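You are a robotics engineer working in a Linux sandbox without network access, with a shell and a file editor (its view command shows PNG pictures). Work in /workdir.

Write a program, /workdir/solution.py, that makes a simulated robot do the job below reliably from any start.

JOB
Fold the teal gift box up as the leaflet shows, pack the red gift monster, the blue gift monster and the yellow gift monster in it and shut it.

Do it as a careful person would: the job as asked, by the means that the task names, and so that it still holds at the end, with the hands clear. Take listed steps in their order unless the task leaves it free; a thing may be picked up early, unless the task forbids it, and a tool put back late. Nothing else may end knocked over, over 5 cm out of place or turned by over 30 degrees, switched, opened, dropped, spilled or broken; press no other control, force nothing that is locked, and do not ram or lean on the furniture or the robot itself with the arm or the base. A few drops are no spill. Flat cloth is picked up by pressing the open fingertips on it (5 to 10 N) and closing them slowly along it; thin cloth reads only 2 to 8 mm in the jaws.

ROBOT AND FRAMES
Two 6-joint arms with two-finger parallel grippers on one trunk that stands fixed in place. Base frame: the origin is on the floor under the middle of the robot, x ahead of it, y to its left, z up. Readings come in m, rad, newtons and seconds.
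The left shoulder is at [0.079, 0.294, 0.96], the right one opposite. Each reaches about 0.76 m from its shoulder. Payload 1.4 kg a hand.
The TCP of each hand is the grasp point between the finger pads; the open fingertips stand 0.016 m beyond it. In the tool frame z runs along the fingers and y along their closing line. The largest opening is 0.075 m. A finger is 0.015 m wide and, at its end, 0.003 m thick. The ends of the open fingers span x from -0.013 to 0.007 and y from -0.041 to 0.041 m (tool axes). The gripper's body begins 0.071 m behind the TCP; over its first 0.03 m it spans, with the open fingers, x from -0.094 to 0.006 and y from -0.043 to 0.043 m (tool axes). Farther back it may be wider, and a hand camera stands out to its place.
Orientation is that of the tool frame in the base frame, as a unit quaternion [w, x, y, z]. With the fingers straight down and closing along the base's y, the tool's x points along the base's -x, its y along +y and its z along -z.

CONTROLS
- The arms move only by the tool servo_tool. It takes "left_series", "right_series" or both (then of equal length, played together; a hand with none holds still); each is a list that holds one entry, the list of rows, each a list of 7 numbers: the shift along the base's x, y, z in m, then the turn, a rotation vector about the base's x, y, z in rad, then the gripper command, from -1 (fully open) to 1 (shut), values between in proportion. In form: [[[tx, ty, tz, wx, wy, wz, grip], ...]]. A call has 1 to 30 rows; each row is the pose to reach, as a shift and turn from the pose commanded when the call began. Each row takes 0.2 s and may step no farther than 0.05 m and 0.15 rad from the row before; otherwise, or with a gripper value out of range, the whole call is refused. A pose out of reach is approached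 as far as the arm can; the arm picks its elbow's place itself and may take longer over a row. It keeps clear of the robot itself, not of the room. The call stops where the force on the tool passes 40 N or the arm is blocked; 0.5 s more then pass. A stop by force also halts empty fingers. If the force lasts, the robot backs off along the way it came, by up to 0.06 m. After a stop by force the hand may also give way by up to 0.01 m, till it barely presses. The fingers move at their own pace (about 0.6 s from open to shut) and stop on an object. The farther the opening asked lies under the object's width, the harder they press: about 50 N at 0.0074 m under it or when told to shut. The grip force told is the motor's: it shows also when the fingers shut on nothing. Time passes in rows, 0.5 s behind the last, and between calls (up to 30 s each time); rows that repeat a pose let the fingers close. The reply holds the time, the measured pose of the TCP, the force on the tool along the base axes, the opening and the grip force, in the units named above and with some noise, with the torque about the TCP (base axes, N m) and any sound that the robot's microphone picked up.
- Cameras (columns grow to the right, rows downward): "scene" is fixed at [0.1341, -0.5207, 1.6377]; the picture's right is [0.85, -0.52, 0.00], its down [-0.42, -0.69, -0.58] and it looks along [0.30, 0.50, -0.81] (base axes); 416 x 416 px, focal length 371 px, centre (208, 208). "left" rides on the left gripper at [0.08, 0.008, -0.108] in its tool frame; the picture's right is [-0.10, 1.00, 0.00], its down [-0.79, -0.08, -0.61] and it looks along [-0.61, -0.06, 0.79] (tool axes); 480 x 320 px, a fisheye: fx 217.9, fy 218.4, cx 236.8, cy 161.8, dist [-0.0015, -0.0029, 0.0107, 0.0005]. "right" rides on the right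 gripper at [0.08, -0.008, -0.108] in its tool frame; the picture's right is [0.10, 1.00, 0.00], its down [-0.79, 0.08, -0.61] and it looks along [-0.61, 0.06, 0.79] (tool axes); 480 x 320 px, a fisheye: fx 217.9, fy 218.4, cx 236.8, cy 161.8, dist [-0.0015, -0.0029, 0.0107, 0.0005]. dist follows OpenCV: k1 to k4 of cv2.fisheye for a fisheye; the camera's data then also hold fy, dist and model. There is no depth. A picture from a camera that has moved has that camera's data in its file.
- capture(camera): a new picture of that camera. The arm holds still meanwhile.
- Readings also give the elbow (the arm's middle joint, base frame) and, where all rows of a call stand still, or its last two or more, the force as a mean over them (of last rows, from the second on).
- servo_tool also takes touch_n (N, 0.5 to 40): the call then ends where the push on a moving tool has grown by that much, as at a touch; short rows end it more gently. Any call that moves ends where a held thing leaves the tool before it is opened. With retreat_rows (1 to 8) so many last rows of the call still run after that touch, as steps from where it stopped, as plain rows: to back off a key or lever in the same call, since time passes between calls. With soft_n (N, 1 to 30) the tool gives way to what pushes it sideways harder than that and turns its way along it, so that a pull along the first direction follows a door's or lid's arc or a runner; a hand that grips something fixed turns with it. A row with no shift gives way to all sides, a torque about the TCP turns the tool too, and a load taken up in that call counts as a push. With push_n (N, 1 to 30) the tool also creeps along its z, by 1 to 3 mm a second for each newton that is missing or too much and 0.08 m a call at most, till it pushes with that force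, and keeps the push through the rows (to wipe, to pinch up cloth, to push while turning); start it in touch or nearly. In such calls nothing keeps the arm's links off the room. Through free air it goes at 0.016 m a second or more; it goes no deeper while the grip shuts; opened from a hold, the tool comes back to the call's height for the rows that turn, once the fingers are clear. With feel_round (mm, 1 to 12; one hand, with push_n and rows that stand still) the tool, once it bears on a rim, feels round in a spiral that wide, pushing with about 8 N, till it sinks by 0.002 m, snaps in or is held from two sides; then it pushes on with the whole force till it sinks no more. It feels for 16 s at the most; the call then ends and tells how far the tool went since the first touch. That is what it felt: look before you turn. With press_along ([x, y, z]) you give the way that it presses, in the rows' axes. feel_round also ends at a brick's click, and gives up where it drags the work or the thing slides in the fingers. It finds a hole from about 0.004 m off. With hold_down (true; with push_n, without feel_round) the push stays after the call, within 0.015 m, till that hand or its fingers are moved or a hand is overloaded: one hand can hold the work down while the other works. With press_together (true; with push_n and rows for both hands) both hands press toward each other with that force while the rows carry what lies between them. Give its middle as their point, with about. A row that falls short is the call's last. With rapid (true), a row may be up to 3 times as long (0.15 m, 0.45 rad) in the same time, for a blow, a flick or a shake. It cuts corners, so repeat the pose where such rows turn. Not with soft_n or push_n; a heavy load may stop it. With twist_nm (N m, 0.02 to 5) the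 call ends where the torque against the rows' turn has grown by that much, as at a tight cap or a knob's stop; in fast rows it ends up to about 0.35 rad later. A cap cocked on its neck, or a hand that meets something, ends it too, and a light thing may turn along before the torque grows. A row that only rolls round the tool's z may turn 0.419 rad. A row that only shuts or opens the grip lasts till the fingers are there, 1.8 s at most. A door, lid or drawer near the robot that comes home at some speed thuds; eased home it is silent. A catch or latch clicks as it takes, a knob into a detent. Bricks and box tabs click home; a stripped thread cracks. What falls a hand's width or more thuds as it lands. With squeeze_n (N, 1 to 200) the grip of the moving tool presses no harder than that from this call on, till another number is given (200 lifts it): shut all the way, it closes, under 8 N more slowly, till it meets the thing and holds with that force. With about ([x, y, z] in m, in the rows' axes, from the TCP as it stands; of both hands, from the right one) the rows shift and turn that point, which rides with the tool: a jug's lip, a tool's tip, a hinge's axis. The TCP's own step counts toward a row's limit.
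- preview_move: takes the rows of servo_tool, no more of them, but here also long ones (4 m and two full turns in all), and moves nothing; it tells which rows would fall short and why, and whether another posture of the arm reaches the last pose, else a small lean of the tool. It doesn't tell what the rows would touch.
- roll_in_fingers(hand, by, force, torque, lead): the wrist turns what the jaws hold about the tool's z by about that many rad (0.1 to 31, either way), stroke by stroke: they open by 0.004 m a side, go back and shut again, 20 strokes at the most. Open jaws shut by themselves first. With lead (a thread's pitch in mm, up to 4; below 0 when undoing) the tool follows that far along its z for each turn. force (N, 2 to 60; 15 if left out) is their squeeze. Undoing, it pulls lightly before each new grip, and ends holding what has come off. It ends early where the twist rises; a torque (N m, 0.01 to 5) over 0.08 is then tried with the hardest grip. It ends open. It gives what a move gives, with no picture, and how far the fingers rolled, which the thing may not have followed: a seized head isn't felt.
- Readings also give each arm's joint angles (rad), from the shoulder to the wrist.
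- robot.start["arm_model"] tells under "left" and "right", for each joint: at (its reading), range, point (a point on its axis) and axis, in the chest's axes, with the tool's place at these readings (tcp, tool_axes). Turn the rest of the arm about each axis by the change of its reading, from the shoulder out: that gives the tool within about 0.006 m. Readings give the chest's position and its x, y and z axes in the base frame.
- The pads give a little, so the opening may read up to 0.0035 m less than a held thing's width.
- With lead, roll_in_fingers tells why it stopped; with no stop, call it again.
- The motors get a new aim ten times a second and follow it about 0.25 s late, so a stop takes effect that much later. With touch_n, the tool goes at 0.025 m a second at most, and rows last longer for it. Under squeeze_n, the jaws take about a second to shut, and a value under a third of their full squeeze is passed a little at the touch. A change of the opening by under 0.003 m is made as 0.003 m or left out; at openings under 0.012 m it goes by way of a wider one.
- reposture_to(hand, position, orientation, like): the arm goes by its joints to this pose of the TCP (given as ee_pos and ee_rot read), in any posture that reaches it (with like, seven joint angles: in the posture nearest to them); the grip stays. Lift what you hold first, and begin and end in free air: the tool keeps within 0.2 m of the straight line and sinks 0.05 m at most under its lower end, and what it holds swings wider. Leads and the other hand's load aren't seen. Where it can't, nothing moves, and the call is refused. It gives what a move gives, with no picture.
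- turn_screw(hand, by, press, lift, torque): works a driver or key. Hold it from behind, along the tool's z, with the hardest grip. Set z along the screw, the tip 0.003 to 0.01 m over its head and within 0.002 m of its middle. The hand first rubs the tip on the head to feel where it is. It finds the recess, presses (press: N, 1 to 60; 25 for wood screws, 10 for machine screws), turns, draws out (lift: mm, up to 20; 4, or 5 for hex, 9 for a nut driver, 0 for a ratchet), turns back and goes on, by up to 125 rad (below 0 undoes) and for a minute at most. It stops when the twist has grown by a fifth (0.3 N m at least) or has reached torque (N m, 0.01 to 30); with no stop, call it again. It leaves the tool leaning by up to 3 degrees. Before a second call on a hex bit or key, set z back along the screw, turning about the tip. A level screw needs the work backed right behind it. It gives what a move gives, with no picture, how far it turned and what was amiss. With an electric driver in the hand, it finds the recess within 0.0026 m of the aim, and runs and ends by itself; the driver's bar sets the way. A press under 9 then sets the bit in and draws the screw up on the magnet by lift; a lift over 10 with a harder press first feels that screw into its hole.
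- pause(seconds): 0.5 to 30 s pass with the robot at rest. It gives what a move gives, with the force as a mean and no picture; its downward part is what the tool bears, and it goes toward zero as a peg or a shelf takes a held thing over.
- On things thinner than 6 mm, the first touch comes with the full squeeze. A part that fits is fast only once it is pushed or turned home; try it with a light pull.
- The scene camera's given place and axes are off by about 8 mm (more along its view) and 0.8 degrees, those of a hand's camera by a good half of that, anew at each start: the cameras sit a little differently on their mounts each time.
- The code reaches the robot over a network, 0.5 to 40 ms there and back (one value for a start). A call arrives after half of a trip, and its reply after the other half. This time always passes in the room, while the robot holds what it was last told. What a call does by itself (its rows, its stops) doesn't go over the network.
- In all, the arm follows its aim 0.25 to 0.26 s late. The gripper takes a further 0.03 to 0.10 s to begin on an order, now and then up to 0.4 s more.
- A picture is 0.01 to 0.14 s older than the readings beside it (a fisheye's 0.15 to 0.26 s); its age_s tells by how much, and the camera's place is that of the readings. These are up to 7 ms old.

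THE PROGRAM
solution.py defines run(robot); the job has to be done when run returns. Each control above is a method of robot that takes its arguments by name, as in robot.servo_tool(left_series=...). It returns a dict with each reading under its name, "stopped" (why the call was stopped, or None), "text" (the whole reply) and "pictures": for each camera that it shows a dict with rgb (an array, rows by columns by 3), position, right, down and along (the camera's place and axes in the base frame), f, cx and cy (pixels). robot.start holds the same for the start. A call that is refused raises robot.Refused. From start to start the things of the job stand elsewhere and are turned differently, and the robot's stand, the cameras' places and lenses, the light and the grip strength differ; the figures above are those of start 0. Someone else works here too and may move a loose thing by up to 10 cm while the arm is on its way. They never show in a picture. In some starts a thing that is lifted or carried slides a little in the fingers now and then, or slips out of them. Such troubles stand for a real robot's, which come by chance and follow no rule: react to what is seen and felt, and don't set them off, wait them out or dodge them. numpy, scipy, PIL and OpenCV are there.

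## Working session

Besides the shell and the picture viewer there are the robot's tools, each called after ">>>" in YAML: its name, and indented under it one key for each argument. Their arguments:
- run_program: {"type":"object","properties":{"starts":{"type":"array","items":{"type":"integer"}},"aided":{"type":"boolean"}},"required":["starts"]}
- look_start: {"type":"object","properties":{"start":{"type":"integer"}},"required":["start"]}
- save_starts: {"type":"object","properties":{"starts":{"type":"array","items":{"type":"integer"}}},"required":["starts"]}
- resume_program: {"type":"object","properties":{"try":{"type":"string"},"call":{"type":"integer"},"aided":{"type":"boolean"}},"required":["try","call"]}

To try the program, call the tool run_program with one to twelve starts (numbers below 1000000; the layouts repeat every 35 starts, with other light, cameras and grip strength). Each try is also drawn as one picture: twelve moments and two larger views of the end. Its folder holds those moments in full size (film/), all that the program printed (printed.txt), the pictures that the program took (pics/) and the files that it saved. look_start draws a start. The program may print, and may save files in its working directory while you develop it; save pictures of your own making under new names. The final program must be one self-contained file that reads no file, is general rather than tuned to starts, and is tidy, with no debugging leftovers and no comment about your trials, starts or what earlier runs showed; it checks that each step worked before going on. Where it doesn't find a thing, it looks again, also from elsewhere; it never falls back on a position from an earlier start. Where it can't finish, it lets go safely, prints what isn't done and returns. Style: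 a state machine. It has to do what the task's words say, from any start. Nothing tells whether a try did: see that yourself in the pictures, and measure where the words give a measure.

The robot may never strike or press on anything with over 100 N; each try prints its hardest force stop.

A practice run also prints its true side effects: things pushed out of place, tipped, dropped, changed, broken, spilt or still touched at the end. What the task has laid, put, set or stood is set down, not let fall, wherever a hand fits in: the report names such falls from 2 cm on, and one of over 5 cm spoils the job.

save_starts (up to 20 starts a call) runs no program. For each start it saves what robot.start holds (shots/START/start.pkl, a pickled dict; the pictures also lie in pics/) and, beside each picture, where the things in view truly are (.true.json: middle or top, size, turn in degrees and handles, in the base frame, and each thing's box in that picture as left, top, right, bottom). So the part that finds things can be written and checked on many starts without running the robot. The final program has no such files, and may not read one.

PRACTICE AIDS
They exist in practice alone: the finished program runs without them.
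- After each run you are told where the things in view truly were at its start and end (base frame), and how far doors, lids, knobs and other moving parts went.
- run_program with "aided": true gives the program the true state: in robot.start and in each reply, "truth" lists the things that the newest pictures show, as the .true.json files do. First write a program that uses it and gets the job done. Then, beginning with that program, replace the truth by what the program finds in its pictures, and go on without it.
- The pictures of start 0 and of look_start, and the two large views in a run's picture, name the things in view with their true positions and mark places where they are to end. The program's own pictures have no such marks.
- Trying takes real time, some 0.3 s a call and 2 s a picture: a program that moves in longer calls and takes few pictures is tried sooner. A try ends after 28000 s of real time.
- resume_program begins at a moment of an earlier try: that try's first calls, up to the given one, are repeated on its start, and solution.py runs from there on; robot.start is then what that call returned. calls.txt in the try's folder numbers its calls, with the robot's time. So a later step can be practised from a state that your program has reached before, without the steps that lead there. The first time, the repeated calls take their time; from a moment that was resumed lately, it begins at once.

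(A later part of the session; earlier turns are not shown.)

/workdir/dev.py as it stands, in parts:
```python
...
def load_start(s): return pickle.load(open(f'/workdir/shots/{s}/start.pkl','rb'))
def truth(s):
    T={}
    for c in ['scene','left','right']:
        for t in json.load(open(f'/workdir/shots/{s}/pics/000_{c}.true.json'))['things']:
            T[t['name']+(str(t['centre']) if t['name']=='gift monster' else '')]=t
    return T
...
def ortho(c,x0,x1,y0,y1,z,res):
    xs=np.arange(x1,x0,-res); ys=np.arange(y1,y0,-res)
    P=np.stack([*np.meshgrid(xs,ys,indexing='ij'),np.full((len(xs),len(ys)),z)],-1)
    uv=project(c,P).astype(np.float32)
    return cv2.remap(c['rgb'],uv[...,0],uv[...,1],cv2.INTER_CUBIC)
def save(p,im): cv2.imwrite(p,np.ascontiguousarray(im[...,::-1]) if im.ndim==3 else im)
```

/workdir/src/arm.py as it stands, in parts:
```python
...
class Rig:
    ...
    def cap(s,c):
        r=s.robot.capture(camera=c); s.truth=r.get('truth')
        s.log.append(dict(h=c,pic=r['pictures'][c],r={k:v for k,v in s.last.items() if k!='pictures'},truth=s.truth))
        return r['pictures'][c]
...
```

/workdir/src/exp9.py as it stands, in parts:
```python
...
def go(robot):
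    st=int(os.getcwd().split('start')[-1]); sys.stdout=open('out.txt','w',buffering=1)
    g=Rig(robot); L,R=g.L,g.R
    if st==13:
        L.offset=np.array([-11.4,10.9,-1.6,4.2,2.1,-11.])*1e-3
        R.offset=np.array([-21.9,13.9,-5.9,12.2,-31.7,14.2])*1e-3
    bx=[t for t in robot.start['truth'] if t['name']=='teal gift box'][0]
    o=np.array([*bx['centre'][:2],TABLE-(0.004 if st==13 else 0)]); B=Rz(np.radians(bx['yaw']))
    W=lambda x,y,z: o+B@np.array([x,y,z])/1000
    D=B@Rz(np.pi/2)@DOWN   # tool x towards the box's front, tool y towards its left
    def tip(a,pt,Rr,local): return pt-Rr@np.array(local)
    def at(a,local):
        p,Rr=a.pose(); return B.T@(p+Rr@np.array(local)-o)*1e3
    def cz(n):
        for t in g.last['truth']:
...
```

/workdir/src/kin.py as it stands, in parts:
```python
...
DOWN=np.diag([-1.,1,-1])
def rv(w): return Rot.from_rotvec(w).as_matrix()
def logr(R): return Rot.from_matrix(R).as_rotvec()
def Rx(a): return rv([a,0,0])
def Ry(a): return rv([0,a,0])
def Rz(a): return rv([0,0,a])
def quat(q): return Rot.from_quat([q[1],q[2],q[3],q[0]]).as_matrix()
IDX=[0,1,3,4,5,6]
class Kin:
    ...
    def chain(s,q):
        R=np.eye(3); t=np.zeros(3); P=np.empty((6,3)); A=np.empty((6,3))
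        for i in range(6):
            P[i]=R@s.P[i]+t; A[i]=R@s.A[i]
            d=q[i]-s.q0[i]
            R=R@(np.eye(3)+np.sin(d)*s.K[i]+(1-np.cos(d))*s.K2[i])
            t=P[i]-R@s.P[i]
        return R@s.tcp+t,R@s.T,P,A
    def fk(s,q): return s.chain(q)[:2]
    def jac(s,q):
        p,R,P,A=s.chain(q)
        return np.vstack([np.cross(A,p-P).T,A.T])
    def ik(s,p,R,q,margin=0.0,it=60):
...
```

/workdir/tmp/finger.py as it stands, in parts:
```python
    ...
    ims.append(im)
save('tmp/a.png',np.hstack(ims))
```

```bash
cd /workdir; tail -n +10 runs/016_start13/out.txt
```

```text
in l [-126.7   -3.9    5.6] F [-2.9 -1.9  3.1] | 1.6 3.6 15 7
back l [-122.     5.6    3.2] F [-1.1 -2.2  0.7] | 1.8 4.8 20 9
slide r [119.8  -4.4   2.2] F [ 6.  -0.3 15.8] | 1.8 4.9 20 9
slide r [100.3   0.2   3.2] F [ 7.9 -3.2 14.2] | 2.0 5.1 21 9
slide r [42.3  8.3  2.9] F [ 7.8 -3.2 13.2] | 4.0 12.7 48 21
press r [43.   7.4  0.9] F [ 8.1 -3.9 24.7] | 4.0 12.8 48 21
fold -115 16 l [-120.7   -0.5   11.6] F [-1.3  0.2 -3.2] | 4.2 14.1 52 23
back l [-128.7   -3.3    3.1] F [0.9 0.6 1.4] | 3.7 11.7 44 19
fold -105 25 l [-117.2   -4.4   15.8] F [-3.1 -0.1 -3.3] | 5.1 15.9 59 26
back l [-128.    -5.8    2.7] F [-0.1  0.3  2.6] | 4.1 11.7 44 19
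fold -88 32 l [-119.1   -4.3   14. ] F [-9.6 -0.3 -0.5] | 8.1 15.5 59 25
back l [-128.6   -6.3    2.8] F [0.4 0.1 1.4] | 4.1 11.7 44 19
fold -72 34 l [-122.3   -5.7    6.4] F [-15.4   0.3   1.1] | 13.4 13.4 53 22
back l [-128.1   -5.6    2.9] F [-0.5  0.2  1.9] | 4.0 11.7 44 19
fold -60 28 l [-112.3   -5.     4.4] F [-17.2  -1.5   5.1] | 44.0 7.9 45 13
back l [-127.2   -4.     2.7] F [ 0.6 -0.9  2.5] | 22.9 7.2 36 12
fold -50 20 l [-108.1    2.1    3.3] F [-29.9  -2.9  25.6] | 43.4 7.8 45 13
back l [-128.5   -2.9    5. ] F [ 0.4  1.2 -1.3] | 24.2 6.7 34 12
BOX [0.435, 0.099, 0.752] yaw -71.0 tilt 7; right side=6.7; left side=24.2; front wall=2.0; back wall=1.3; right lid wing=1.5
```

```bash
cd /workdir; python3 - <<'EOF'
from dev import *
import collections
names=collections.Counter()
for s in range(35):
    for k in truth(s): names[k.split('[')[0]]+=1
print({k:v for k,v in names.items() if not k.startswith('teal')})
half=np.array([(0,-179),(83,-176),(86,-129),(126,-129),(138,-109),(138,107),(126,127),(90,129),(125.5,175),(125.5,238),(84.5,254),(68,301),(0,301)])/1000
poly=np.vstack([half,half[::-1]*[-1,1]])
tiles=[]
for s in range(35):
    T=truth(s); st=load_start(s); c=st['pictures']['scene']; c={k:(np.array(v) if isinstance(v,list) else v) for k,v in c.items()}
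    res=0.005
    im=ortho(c,0.0,0.95,-0.5,0.6,0.74,res).copy()
    px=lambda P:np.c_[(0.6-P[:,1])/res,(0.95-P[:,0])/res].round().astype(np.int32)
    def rect(t,col):
        a=np.radians(t['yaw']); R=np.array([[np.cos(a),-np.sin(a)],[np.sin(a),np.cos(a)]])
        P=np.array([[1,1],[1,-1],[-1,-1],[-1,1]])*np.array(t['size'][:2])/2@R.T+t['centre'][:2]; cv2.polylines(im,[px(P)],True,col,1)
    b=T['teal gift box']; a=np.radians(b['yaw']); R=np.array([[np.cos(a),-np.sin(a)],[np.sin(a),np.cos(a)]])
    cv2.polylines(im,[px(poly@R.T+b['centre'][:2])],True,(0,255,0),1)
    for k,t in T.items():
        if not k.startswith('teal') and 'size' in t and 'centre' in t: rect(t,(255,0,0))
    for y in (.3,-.3): cv2.circle(im,tuple(px(np.array([[0.06,y]]))[0]),int(0.49/res),(255,255,0),1)
    cv2.putText(im,str(s),(3,14),0,0.5,(255,255,255),2); tiles.append(im)
save('tmp/a.png',np.vstack([np.hstack(tiles[i*7:i*7+7]) for i in range(5)]))
EOF
```

```text
{'gift monster': 105, 'gift tray': 25, 'orange jumper': 7}
```

View /workdir/tmp/a.png

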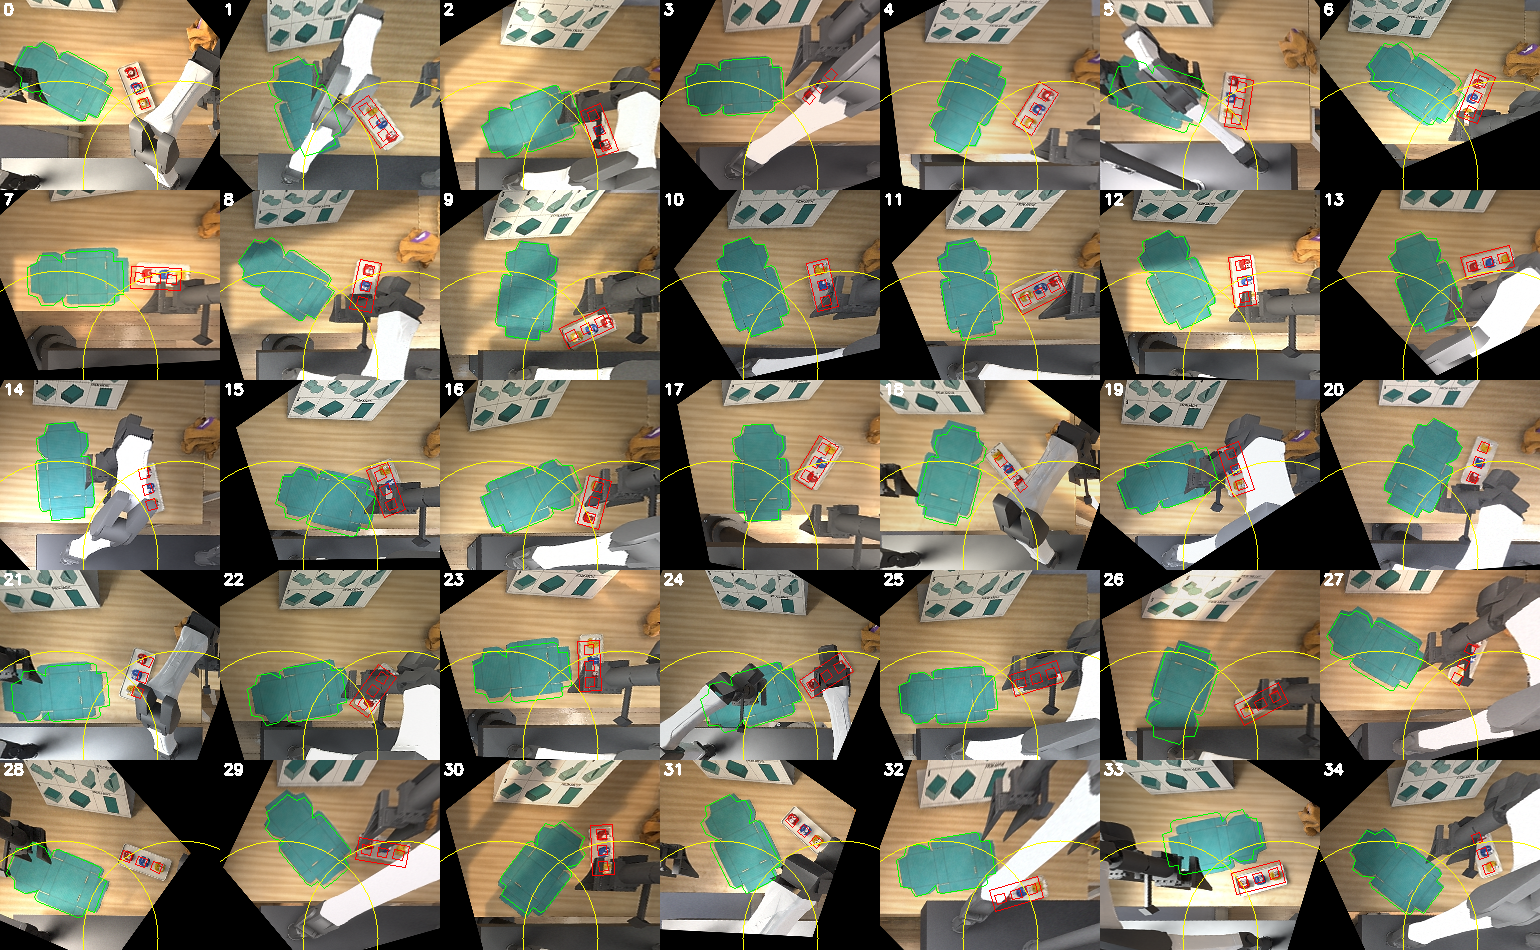

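```bash
cd /workdir; cat > src/arm.py <<'EOF'
import pickle,os,sys,time
TABLE=0.74
STIFF=np.array([80,80,80,10,10,10.])
TIP=np.array([0,0,16.])
class Halt(Exception): pass
class Frame:
    """A rigid frame; points in it are given in millimetres."""
    def __init__(s,R,p): s.R=np.array(R,float); s.p=np.array(p,float)
    def __call__(s,*v): return s.p+np.asarray(v[0] if len(v)==1 else v,float)@s.R.T/1000
    def local(s,P): return (np.asarray(P)-s.p)@s.R*1000
    def sub(s,R=np.eye(3),at=(0,0,0)): return Frame(s.R@R,s(at))
    def turned(s,R,about): return Frame(s.R@R,s(np.asarray(about,float)-R@about))
D0=Rz(np.pi/2)@DOWN
def aim(tilt=0,pitch=0,yaw=0,roll=0): return Rz(yaw)@Ry(-tilt)@Rx(pitch)@Rz(roll)@D0
class Way:
    def __init__(s,frame,at,R,point=(0,0,0),push=(0,0,0),grip=None,step=40,turn=0.13,rows=1):
        s.R=frame.R@R; s.at=frame(at); s.point=np.array(point,float)/1000; s.push=frame.R@np.array(push,float)
        s.grip=grip; s.step=step/1000; s.turn=turn; s.rows=rows
class Arm:
    def __init__(s,name,start):
        s.name=name; s.side=1 if name=='left' else -1
        s.kin=Kin(start['arm_model'][name],start['chest position'])
        s.offset=np.zeros(6); s.tool=np.zeros(3); s.read(start); s.anchor(); s.gap=s.opening*1000
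    def read(s,r):
        s.q=np.array(r[s.name+'_joint angles'])[IDX]; s.opening=r[s.name+'_opening']
        s.force=np.array(r[s.name+'_wrist_force']); s.told=(np.array(r[s.name+'_ee_pos']),quat(r[s.name+'_ee_rot']))
    def anchor(s):
        s.cmd=s.told; s.qc=s.q.copy(); s.goal=s.q.copy(); s.way=np.zeros(6); s.trim=np.zeros(6); s.push=np.zeros(3)
    def pose(s,q=None):
        p,R=s.kin.fk((s.q if q is None else q)+s.offset); return Frame(R,p+R@s.tool)
    def solve(s,p,R,q=None):
        q=(s.goal if q is None else q)
        qq,e=s.kin.ik(p-R@s.tool,R,q+s.offset,margin=0.03)
        return qq-s.offset,e
    def drag(s,q):
        p,R,P,A=s.kin.chain(q)
        r=lambda x:np.hypot(*(x-P[0])[:2])-0.02
        load=9.8*(0.75*r(P[2])+0.75*r(P[3])+0.9*r(P[4])+0.7*r(P[5]+0.05*R[:,2]))
        return np.array([0.004,0.003*load,0.019,0.019,0.015,0.014])
    def plan(s,ways):
        q=s.goal; f=s.pose(q); push=s.push; gap=s.gap; out=[]
        for w in ways:
            p0=f.p+f.R@w.point; turn=logr(w.R@f.R.T)
            n=int(max(w.rows,np.ceil(np.linalg.norm(w.at-p0)/w.step),np.ceil(np.linalg.norm(turn)/w.turn)))
            g1=gap if w.grip is None else w.grip
            for k in np.arange(1,n+1)/n:
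                R=rv(turn*k)@f.R; p=p0+(w.at-p0)*k-R@w.point
                q,e=s.solve(p,R,q)
                if e>0.003: raise Halt(f'{s.name} hand cannot reach {p.round(3)} {e:.4f} {q.round(2)}')
                out.append((q,push+(w.push-push)*k,gap+(g1-gap)*k))
            f=Frame(R,p); push=w.push; gap=g1
        return out
    def command(s,q,push,gap):
        d=q-s.goal; s.way=np.clip(s.way+d/0.003,-1,1); s.trim*=np.exp(-np.abs(d)/0.1)
        s.goal=q; s.push=push; s.gap=gap
        c=q+s.way*s.drag(q)+s.trim+s.kin.jac(q)[:3].T@push/STIFF
        return np.clip(c,s.kin.lim[:,0]+0.01,s.kin.lim[:,1]-0.01)
class Rig:
    def __init__(s,robot):
        s.robot=robot; s.last=robot.start; s.log=[]; s.truth={}; s.note(robot.start)
        s.L=Arm('left',robot.start); s.R=Arm('right',robot.start)
    def note(s,r):
        for t in r.get('truth') or []: s.truth[t['name'].replace('teal gift box','').strip()]=dict(t,time=r.get('time',0))
    def move(s,paths,hold=0):
        s.play({a:a.plan(w if isinstance(w,list) else [w]) for a,w in paths.items()},hold)
    def play(s,plans,hold=0):
        n=max(1,*(len(v) for v in plans.values())); arms=list(plans); rows={a:[] for a in arms}
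        last={a:(a.qc,*a.cmd) for a in arms}
        for i in range(n):
            to={a:a.command(*(v[min(i,len(v)-1)] if v else (a.goal,a.push,a.gap))) for a,v in plans.items()}
            for k in range(1,40):
                seg={a:[a.kin.fk(last[a][0]+(to[a]-last[a][0])*j/k) for j in range(1,k+1)] for a in arms}
                if all(np.linalg.norm(u[0]-v[0])<0.048 and np.linalg.norm(logr(u[1]@v[1].T))<0.146 for a in arms for u,v in zip([last[a][1:]]+seg[a],seg[a])): break
            for a in arms: rows[a]+=[(p,R,a.gap) for p,R in seg[a]]; last[a]=(to[a],*seg[a][-1]); a.qc=to[a]
        for a in arms: rows[a]+=[rows[a][-1]]*hold
        for i in range(0,len(rows[arms[0]]),30):
            args={a.name+'_series':[[[*map(float,np.r_[p-a.cmd[0],logr(R@a.cmd[1].T)]),float(np.clip(1-gap/37.5,-1,1))] for p,R,gap in rows[a][i:i+30]]] for a in arms}
            r=s.robot.servo_tool(**args); s.last=r; s.note(r)
            for a in arms: a.cmd=rows[a][i:i+30][-1][:2]
            s.L.read(r); s.R.read(r)
            odd={k:r[k] for k in r if ' hand ' in k or 'sound' in k or 'heard' in k}
            if r['stopped'] or odd: print('ODD',r['stopped'],odd)
            if r['stopped']: raise Halt(r['stopped'])
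        s.log.append(dict(kind='move',**{a.name:dict(qc=a.qc.copy(),goal=a.goal.copy(),q=a.q.copy(),F=a.force,way=a.way.copy(),push=a.push.copy()) for a in arms}))
    def settle(s,*arms,tol=0.0012,tries=2):
        for _ in range(tries):
            todo={}
            for a in arms:
                e=a.goal-a.q; J=a.kin.jac(a.q)[:3]
                if np.linalg.norm(J@e)<tol: continue
                big=(np.abs(e)*np.linalg.norm(J,axis=0)>0.0005)
                way=np.where(big,np.sign(e),a.way)
                a.trim=np.where(big,np.where(way*a.way>0.5,a.trim+0.8*e,0.3*a.trim),a.trim); a.way=way
                todo[a]=[]
            if not todo: return
            s.play(todo,hold=1)
    def cap(s,c):
        r=s.robot.capture(camera=c); s.note(r)
        s.log.append(dict(h=c,pic=r['pictures'][c],r={k:v for k,v in s.last.items() if k!='pictures'},truth=dict(s.truth),seen=r.get('truth'),offset=(s.L.offset,s.R.offset)))
        return r['pictures'][c]
    def box(s):
        t=s.truth['']; return Frame(Rz(np.radians(t['yaw'])),[*t['centre'][:2],TABLE])
    def state(s):
        ab=lambda n:''.join(w[0] for w in n.split()).upper() if ' ' in n else n
        now=s.last.get('time',0); b=s.truth['']
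        return f"box {b['centre']} {b['yaw']:.0f} t{b['tilt']} "+' '.join(f"{ab(n)}={t['now']}{'' if t['time']==now else '?'}" for n,t in s.truth.items() if abs(t.get('now',0))>1.6)
    def rep(s,tag,a,B,point=(0,0,0)):
        print(tag,a.name[0],B.local(a.pose()(point)).round(1),'F',(B.R.T@a.force).round(0),'op',round(a.opening*1e3,1),'|',s.state())
def run(robot):
    st=int(os.getcwd().split('start')[-1]); sys.stdout=open('out.txt','w',buffering=1)
    g=Rig(robot); g.st=st
    if st==13:
        g.L.offset=np.array([-11.4,10.9,-1.6,4.2,2.1,-11.])*1e-3
        g.R.offset=np.array([-21.9,13.9,-5.9,12.2,-31.7,14.2])*1e-3
        g.L.tool=g.R.tool=np.array([0,0,-0.004])
    try: experiment(g)
    except Halt as e: print('HALT',e)
    finally: pickle.dump(g.log,open('log.pkl','wb'))
EOF
cat > src/exp10.py <<'EOF'
def on_side(B,s,theta,r=32,y=0,pitch=0.25,lift=0,**kw):
    # s=+1 left side, -1 right side; pose of a hand that grips the side standing at theta
    return Way(B,(-s*(89+r*np.cos(theta)),y,1.5+lift+r*np.sin(theta)),aim(s*(np.pi/2-theta),pitch),**kw)
def scoop(g,B):
    L,R=g.L,g.R; low=(1,37.5,16); Rh=aim(-0.45,0.2)
    g.move({L:Way(B,(-152,0,25),aim(0.08),low),R:Way(B,(120,0,25),Rh,TIP,grip=0)})
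    g.move({R:[Way(B,(120,0,3),Rh,TIP,step=6),Way(B,(120,0,3),Rh,TIP,(0,0,-18),rows=3)],
            L:[Way(B,(-150,0,0),aim(0.08),low,(0,0,-1),step=6),Way(B,(-150,0,0),aim(0.08),low,(0,0,-1),rows=2),Way(B,(-138,0,0),aim(0.08),low,(7,0,-2),rows=4)]})
    g.rep('push',L,B,low); c=B.local(L.pose()(low))+[0,0,16]
    g.move({L:[Way(B,c,aim(0.08),low,(7,0,0),rows=7),Way(B,c,aim(0.08,0.6),low,(7,0,0),turn=0.07),Way(B,c,aim(0.55,0.6),low,(4.3,0,0),turn=0.08),Way(B,c,aim(0.85,0.6),low,(3,0,0),turn=0.08)]})
    g.rep('under',L,B,low)
    g.move({L:[Way(B,c+[10,0,-3],aim(1.0,0.5),low,(1,0,0),turn=0.08),Way(B,c+[22,0,-5],aim(1.12,0.25),low,turn=0.08)]}); g.rep('in',L,B,low)
    f=L.pose(L.goal); g.move({L:Way(f,(0,0,0),np.eye(3),grip=0,rows=4)},hold=2); g.rep('grip',L,B)
    g.move({R:[Way(B,(120,0,10),Rh,TIP,rows=3),Way(B,(190,0,100),Rh,TIP,grip=50)]})
def experiment(g):
    L,R=g.L,g.R; B=g.box(); W=Frame(np.eye(3),(0,0,0))
    if g.st!=13:
        g.move({L:Way(W,(400,150,930),DOWN)})
        f=L.pose(); cam=f(80,8,-108); spot=cam+f.R@np.array([-0.1,-0.17,0.1])
        for Rr,gap in ((DOWN,75),(Rz(1.57)@DOWN,75),(Rz(1.57)@DOWN,0),(Rx(1.0)@DOWN,40)):
            g.move({R:Way(W,spot*1000+[0,-10,-20],Rr,grip=gap)},hold=4); g.cap('left')
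        return
    scoop(g,B)
    for top in (60,90,110,125,140):
        a0=np.degrees(0.45) if top==60 else back
        g.move({L:[on_side(B,1,np.radians(a),push=(0,0,-7),step=10) for a in np.arange(a0,top+1e-6,(top-a0)/np.ceil((top-a0)/7))]}); g.rep(f'fold {top}',L,B)
        back=top-20
        g.move({L:[on_side(B,1,np.radians(a),push=(0,0,-2)) for a in (top-7,top-14,back)]+[on_side(B,1,np.radians(back),grip=30,rows=2)]}); g.rep(f'free',L,B)
        if top==110: g.robot.pause(seconds=5); g.move({L:[]}); g.rep('wait',L,B)
        B=g.box()
        if top<140: g.move({L:on_side(B,1,np.radians(back),grip=0,rows=2)},hold=1)
    g.cap('right')
EOF
cat src/kin.py src/arm.py src/exp10.py > solution.py
```

```text
(no output)
```

>>> run_program:
  starts: [13,48]
  aided: true

```text
start 13: the program ran to its end; ended at 44 s after 20 calls; force stops 0; side effects: gift pack left side is still touched; picture: runs/017_start13/film.png
truly, at the start (base frame, m): teal gift box middle [0.441, 0.059, 0.741], turned -70.0 degrees; gift monster middle [0.573, -0.158, 0.76], turned -166.0 degrees; teal gift box inside top [0.442, 0.059, 0.743], turned -70.0 degrees; gift monster middle [0.593, -0.237, 0.759], turned -166.0 degrees; gift monster middle [0.613, -0.314, 0.76], turned -166.0 degrees; teal gift box inner wall middle [0.296, 0.005, 0.741], turned to -0.0 degrees (shut 90.0, open 0.0); teal gift box wall top middle [0.322, 0.015, 0.741], turned to -0.0 degrees (shut 90.0, open 0.0); teal gift box left front ear middle [0.308, 0.131, 0.741], turned to -0.0 degrees (shut 90.0, open 0.0); teal gift box front wall middle [0.348, 0.025, 0.741], turned to -0.0 degrees (shut 90.0, open 0.0); teal gift box right front ear middle [0.386, -0.082, 0.741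], turned to -0.0 degrees (shut 90.0, open 0.0); teal gift box left side middle [0.401, 0.165, 0.741], turned to 0.0 degrees (shut 90.0, open 0.0); teal gift box right side middle [0.48, -0.048, 0.741], turned to 0.0 degrees (shut 90.0, open 0.0); gift tray middle [0.593, -0.236, 0.745], turned -166.0 degrees; teal gift box left back ear middle [0.494, 0.199, 0.741], turned to 0.0 degrees (shut 90.0, open 0.0); teal gift box back wall middle [0.533, 0.093, 0.741], turned to -0.0 degrees (shut 90.0, open 0.0); teal gift box right back ear middle [0.572, -0.014, 0.741], turned to 0.0 degrees (shut 90.0, open 0.0)
truly, at the end (base frame, m): teal gift box middle [0.464, 0.036, 0.742], turned -69.0 degrees; gift monster middle [0.573, -0.158, 0.76], turned -166.0 degrees; teal gift box inside top [0.466, 0.037, 0.743], turned -69.0 degrees; gift monster middle [0.593, -0.237, 0.759], turned -166.0 degrees; gift monster middle [0.613, -0.314, 0.76], turned -166.0 degrees; teal gift box left side middle [0.434, 0.114, 0.766], turned to 104.4 degrees (shut 90.0, open 0.0); teal gift box left front ear middle [0.341, 0.078, 0.766], turned to -0.0 degrees (shut 90.0, open 0.0); teal gift box left back ear middle [0.526, 0.149, 0.766], turned to -0.0 degrees (shut 90.0, open 0.0); teal gift box front wall middle [0.372, 0.001, 0.742], turned to 0.1 degrees (shut 90.0, open 0.0); teal gift box right side middle [0.505, -0.07, 0.742], turned to 0.9 degrees (shut 90.0, open 0.0); teal gift box back wall middle [0.556, 0.072, 0.742], turned to -0.0 degrees (shut 90.0, open 0.0); teal gift box wall top middle [0.346, -0.009, 0.742], turned to -0.0 degrees (shut 90.0, open 0.0); teal gift box right front ear middle [0.411, -0.105, 0.742], turned to 0.3 degrees (shut 90.0, open 0.0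); teal gift box inner wall middle [0.32, -0.019, 0.742], turned to -0.0 degrees (shut 90.0, open 0.0); teal gift box right back ear middle [0.596, -0.034, 0.742], turned to 0.8 degrees (shut 90.0, open 0.0); gift tray middle [0.593, -0.236, 0.745], turned -166.0 degrees
truly, parts that move: teal gift box inner wall turns from 90 (shut) to 0 (open) degrees: -0 at the start, -0 to -0 on the way, -0 at the end; teal gift box wall top turns from 90 (shut) to 0 (open) degrees: -0 at the start, -0 to -0 on the way, -0 at the end; teal gift box left front ear turns from 90 (shut) to 0 (open) degrees: -0 at the start, -0 to -0 on the way, -0 at the end; teal gift box front wall turns from 90 (shut) to 0 (open) degrees: -0 at the start, -0 to 0.9 on the way, 0.1 at the end; teal gift box right front ear turns from 90 (shut) to 0 (open) degrees: -0 at the start, -0 to 0.3 on the way, 0.3 at the end; teal gift box left side turns from 90 (shut) to 0 (open) degrees: 0 at the start, 0 to 124.4 on the way, 104.4 at the end; teal gift box right side turns from 90 (shut) to 0 (open) degrees: 0 at the start, -0.1 to 12.5 on the way, 0.9 at the end; teal gift box left back ear turns from 90 (shut) to 0 (open) degrees: 0 at the start, 0 to 0 on the way, -0 at the end

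start 48: the program ran to its end; ended at 2 s after 1 calls; force stops 0; side effects: none; picture: runs/017_start48/film.png
truly, at the start (base frame, m): teal gift box middle [0.441, 0.059, 0.741], turned -70.0 degrees; gift monster middle [0.573, -0.158, 0.76], turned -166.0 degrees; teal gift box inside top [0.442, 0.059, 0.743], turned -70.0 degrees; gift monster middle [0.593, -0.237, 0.759], turned -166.0 degrees; gift monster middle [0.613, -0.314, 0.76], turned -166.0 degrees; teal gift box inner wall middle [0.296, 0.005, 0.741], turned to -0.0 degrees (shut 90.0, open 0.0); teal gift box wall top middle [0.322, 0.015, 0.741], turned to -0.0 degrees (shut 90.0, open 0.0); teal gift box front wall middle [0.348, 0.025, 0.741], turned to -0.0 degrees (shut 90.0, open 0.0); teal gift box left front ear middle [0.308, 0.131, 0.741], turned to -0.0 degrees (shut 90.0, open 0.0); teal gift box right front ear middle [0.386, -0.082, 0.741], turned to -0.0 degrees (shut 90.0, open 0.0); teal gift box left side middle [0.401, 0.165, 0.741], turned to 0.0 degrees (shut 90.0, open 0.0); teal gift box right side middle [0.48, -0.048, 0.741], turned to 0.0 degrees (shut 90.0, open 0.0); teal gift box back wall middle [0.533, 0.093, 0.741], turned to -0.0 degrees (shut 90.0, open 0.0); gift tray middle [0.593, -0.236, 0.745], turned -166.0 degrees; teal gift box left back ear middle [0.494, 0.199, 0.741], turned to 0.0 degrees (shut 90.0, open 0.0); teal gift box right back ear middle [0.572, -0.014, 0.741], turned to 0.0 degrees (shut 90.0, open 0.0)
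truly, at the end (base frame, m): teal gift box middle [0.441, 0.059, 0.741], turned -70.0 degrees; gift monster middle [0.573, -0.158, 0.76], turned -166.0 degrees; teal gift box inside top [0.442, 0.059, 0.743], turned -70.0 degrees; gift monster middle [0.593, -0.237, 0.759], turned -166.0 degrees; gift monster middle [0.613, -0.314, 0.76], turned -166.0 degrees; teal gift box left side middle [0.401, 0.165, 0.741], turned to 0.0 degrees (shut 90.0, open 0.0); teal gift box left front ear middle [0.308, 0.131, 0.741], turned to -0.0 degrees (shut 90.0, open 0.0); teal gift box left back ear middle [0.494, 0.199, 0.741], turned to 0.0 degrees (shut 90.0, open 0.0); teal gift box front wall middle [0.348, 0.025, 0.741], turned to -0.0 degrees (shut 90.0, open 0.0); teal gift box back wall middle [0.533, 0.093, 0.741], turned to -0.0 degrees (shut 90.0, open 0.0); teal gift box wall top middle [0.322, 0.015, 0.741], turned to -0.0 degrees (shut 90.0, open 0.0); teal gift box inner wall middle [0.296, 0.005, 0.741], turned to -0.0 degrees (shut 90.0, open 0.0); teal gift box right front ear middle [0.386, -0.082, 0.741], turned to -0.0 degrees (shut 90.0, open 0.0); teal gift box left lid wing middle [0.588, 0.223, 0.741], turned to 0.0 degrees (shut 90.0, open 0.0); teal gift box right side middle [0.48, -0.048, 0.741], turned to 0.0 degrees (shut 90.0, open 0.0); teal gift box lid middle [0.621, 0.125, 0.741], turned to 0.0 degrees (shut 90.0, open 0.0)
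truly, parts that move: teal gift box inner wall turns from 90 (shut) to 0 (open) degrees: -0 at the start, -0 to -0 on the way, -0 at the end; teal gift box wall top turns from 90 (shut) to 0 (open) degrees: -0 at the start, -0 to -0 on the way, -0 at the end; teal gift box front wall turns from 90 (shut) to 0 (open) degrees: -0 at the start, -0 to -0 on the way, -0 at the end; teal gift box left front ear turns from 90 (shut) to 0 (open) degrees: -0 at the start, -0 to -0 on the way, -0 at the end; teal gift box right front ear turns from 90 (shut) to 0 (open) degrees: -0 at the start, -0 to -0 on the way, -0 at the end; teal gift box left side turns from 90 (shut) to 0 (open) degrees: 0 at the start, 0 to 0 on the way, 0 at the end; teal gift box right side turns from 90 (shut) to 0 (open) degrees: 0 at the start, 0 to 0 on the way, 0 at the end; teal gift box back wall turns from 90 (shut) to 0 (open) degrees: -0 at the start, -0 to -0 on the way, -0 at the end
```

```bash
cd /workdir; cat runs/017_start13/out.txt runs/017_start48/out.txt
```

```text
push l [-136.9   -4.3   -0.2] F [-9. -3.  3.] op 74.9 | box [0.441, 0.059, 0.741] -70 t0 
under l [-137.7  -11.1   11.5] F [-1.  0.  2.] op 74.9 | box [0.441, 0.059, 0.747] -70 t4 RS=3.7
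in l [-114.8   -3.     9.2] F [ 0. -2.  1.] op 74.9 | box [0.441, 0.058, 0.751] -70 t6 LS=2.0 RS=5.8
grip l [-113.    -7.7   48.5] F [ 1. -1.  0.] op 2.0 | box [0.442, 0.057, 0.761] -70 t13 LS=12.9 RS=12.5 BW=3.3
fold 60 l [-107.8   -4.4   21.3] F [1. 0. 0.] op 2.0 | box [0.442, 0.063, 0.741] -71 t0 LS=59.4
free l [-114.2   -5.3   23.1] F [-0. -1.  4.] op 30.4 | box [0.441, 0.062, 0.743] -70 t1 LS=29.5
fold 90 l [-88.3  -4.7  28. ] F [-1. -0.  5.] op 2.0 | box [0.444, 0.06, 0.741] -71 t0 LS=88.6
free l [-102.2   -4.    29.6] F [ 2.  2. -1.] op 30.0 | box [0.444, 0.057, 0.742] -70 t0 LS=47.2
fold 110 l [-71.2  -0.1  31.8] F [-1. -2. 10.] op 2.0 | box [0.452, 0.051, 0.741] -71 t0 LS=108.4
free l [-93.3  -4.7  28.7] F [ 1.  0. -1.] op 30.0 | box [0.45, 0.049, 0.741] -69 t0 LS=57.3
wait l [-94.3  -4.9  28.3] F [ 1.  1. -1.] op 30.0 | box [0.45, 0.048, 0.741] -69 t0 LS=57.1
fold 125 l [-69.2  -1.1  22.7] F [-2. -3.  8.] op 2.0 | box [0.458, 0.047, 0.741] -70 t0 LS=124.4
free l [-85.4  -3.6  28.4] F [ 3.  1. -1.] op 30.0 | box [0.455, 0.036, 0.741] -69 t0 LS=69.3
HALT left hand cannot reach [0.43  0.102 0.767] 0.0289 [0.63 1.38 0.56 1.5  2.12 1.03]
HALT right hand cannot reach [ 0.423 -0.02   0.914] 0.0290 [0.6  1.06 0.48 1.51 1.57 0.6 ]
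```

```bash
cd /workdir; cat > tmp/mom.py <<'EOF'
import sys; sys.path[:0]=['/workdir','/workdir/src']
from dev import *
from kin import *
st=load_start(13); K=Kin(st['arm_model']['left'],st['chest position'])
log=pickle.load(open('runs/017_start13/log.pkl','rb'))
S=np.array([80,80,80,10,10,10.])
for l in log:
    if l.get('kind')=='move' and 'left' in l:
        d=l['left']; p,R,P,A=K.chain(d['q'])
        r=lambda x:np.hypot(*(x-P[0])[:2])-0.02
        load=9.8*(0.75*r(P[2])+0.75*r(P[3])+0.9*r(P[4])+0.7*r(P[5]+0.05*R[:,2]))
        fr=np.array([0.004,0.003*load,0.019,0.019,0.015,0.014])
        tau=(d['qc']-d['q']-d['way']*fr)*S
        w=np.linalg.solve(K.jac(d['q']).T,tau); B=Rz(np.radians(-70))
        print('tau',tau.round(2),'F',(B.T@w[:3]).round(1),'M',(B.T@w[3:]).round(2),'push',(B.T@d['push']).round(0))
EOF
python3 tmp/mom.py
```

```text
tau [ 0.11 -0.6  -1.19 -0.08 -0.05 -0.03] F [2.8 3.6 2.1] M [-0.74  0.61 -0.22] push [0. 0. 0.]
tau [ 2.07 -0.2  -1.58 -1.12 -0.6   0.29] F [ 8.   0.6 -1.9] M [ 0.03  0.35 -0.05] push [ 7. -0. -2.]
tau [-0.17 -0.09 -1.04 -0.42 -0.37  0.13] F [ 0.2  3.1 -2.5] M [-0.02 -0.87 -0.52] push [ 3. -0.  0.]
tau [-0.47  0.15 -0.07 -0.01 -0.22 -0.02] F [-2.   1.1 -0.9] M [-0.09 -0.44 -0.33] push [0. 0. 0.]
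tau [-0.07 -0.58  0.25 -0.06 -0.05  0.01] F [-1.  -1.4  2.8] M [0.09 0.35 0.18] push [0. 0. 0.]
tau [ 0.32  0.65  0.93  0.71  0.56 -0.08] F [ 0.3 -1.5  0.2] M [0.01 0.93 0.15] push [ 0.  0. -7.]
tau [ 0.3   0.21 -0.55 -0.09  0.24  0.02] F [ 2.4  1.6 -1.6] M [-0.1   0.18 -0.04] push [0. 0. 0.]
tau [-0.34  0.13 -0.61 -0.03  0.2  -0.02] F [ 0.2  2.9 -1.1] M [-0.3   0.09 -0.33] push [0. 0. 0.]
tau [0.23 1.65 0.85 0.23 0.32 0.07] F [ 1.4 -0.1 -3.9] M [0.03 0.59 0.16] push [ 0.  0. -7.]
tau [-0.17 -0.06 -0.33 -0.12 -0.02  0.01] F [ 0.3  1.2 -0. ] M [-0.18 -0.01 -0.07] push [0. 0. 0.]
tau [ 0.28  0.1  -0.44  0.09  0.22  0.03] F [2.4 1.4 0.3] M [-0.32  0.73 -0.01] push [0. 0. 0.]
tau [-0.18  2.67  1.8  -0.23 -0.01  0.23] F [-3.  -2.1 -7.2] M [ 0.62 -0.49 -0.05] push [ 0.  0. -7.]
tau [-0.04 -0.66 -0.71 -0.05 -0.01 -0.02] F [1.1 1.3 2. ] M [-0.29  0.26 -0.01] push [0. 0. 0.]
tau [ 0.12 -0.66 -0.87 -0.05  0.01 -0.  ] F [2.1 1.6 2.1] M [-0.37  0.48  0.02] push [0. 0. 0.]
tau [ 0.06 -0.14 -0.96  0.09  0.11  0.06] F [4.  3.1 1.4] M [-0.82  1.09  0.14] push [0. 0. 0.]
tau [ 0.11  2.54  0.16 -0.53 -0.19  0.29] F [ 9.7  5.  -5.9] M [-0.94  2.26  1.03] push [ 0.  0. -7.]
tau [ 0.11 -0.46 -0.87 -0.04  0.02 -0.03] F [3.4 2.3 1.5] M [-0.52  0.7   0.15] push [0. 0. 0.]
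tau [ 0.41 -0.78  0.52  0.01  0.1  -0.02] F [-4.8 -4.5  1.1] M [ 1.12 -1.16 -0.37] push [0. 0. 0.]
```

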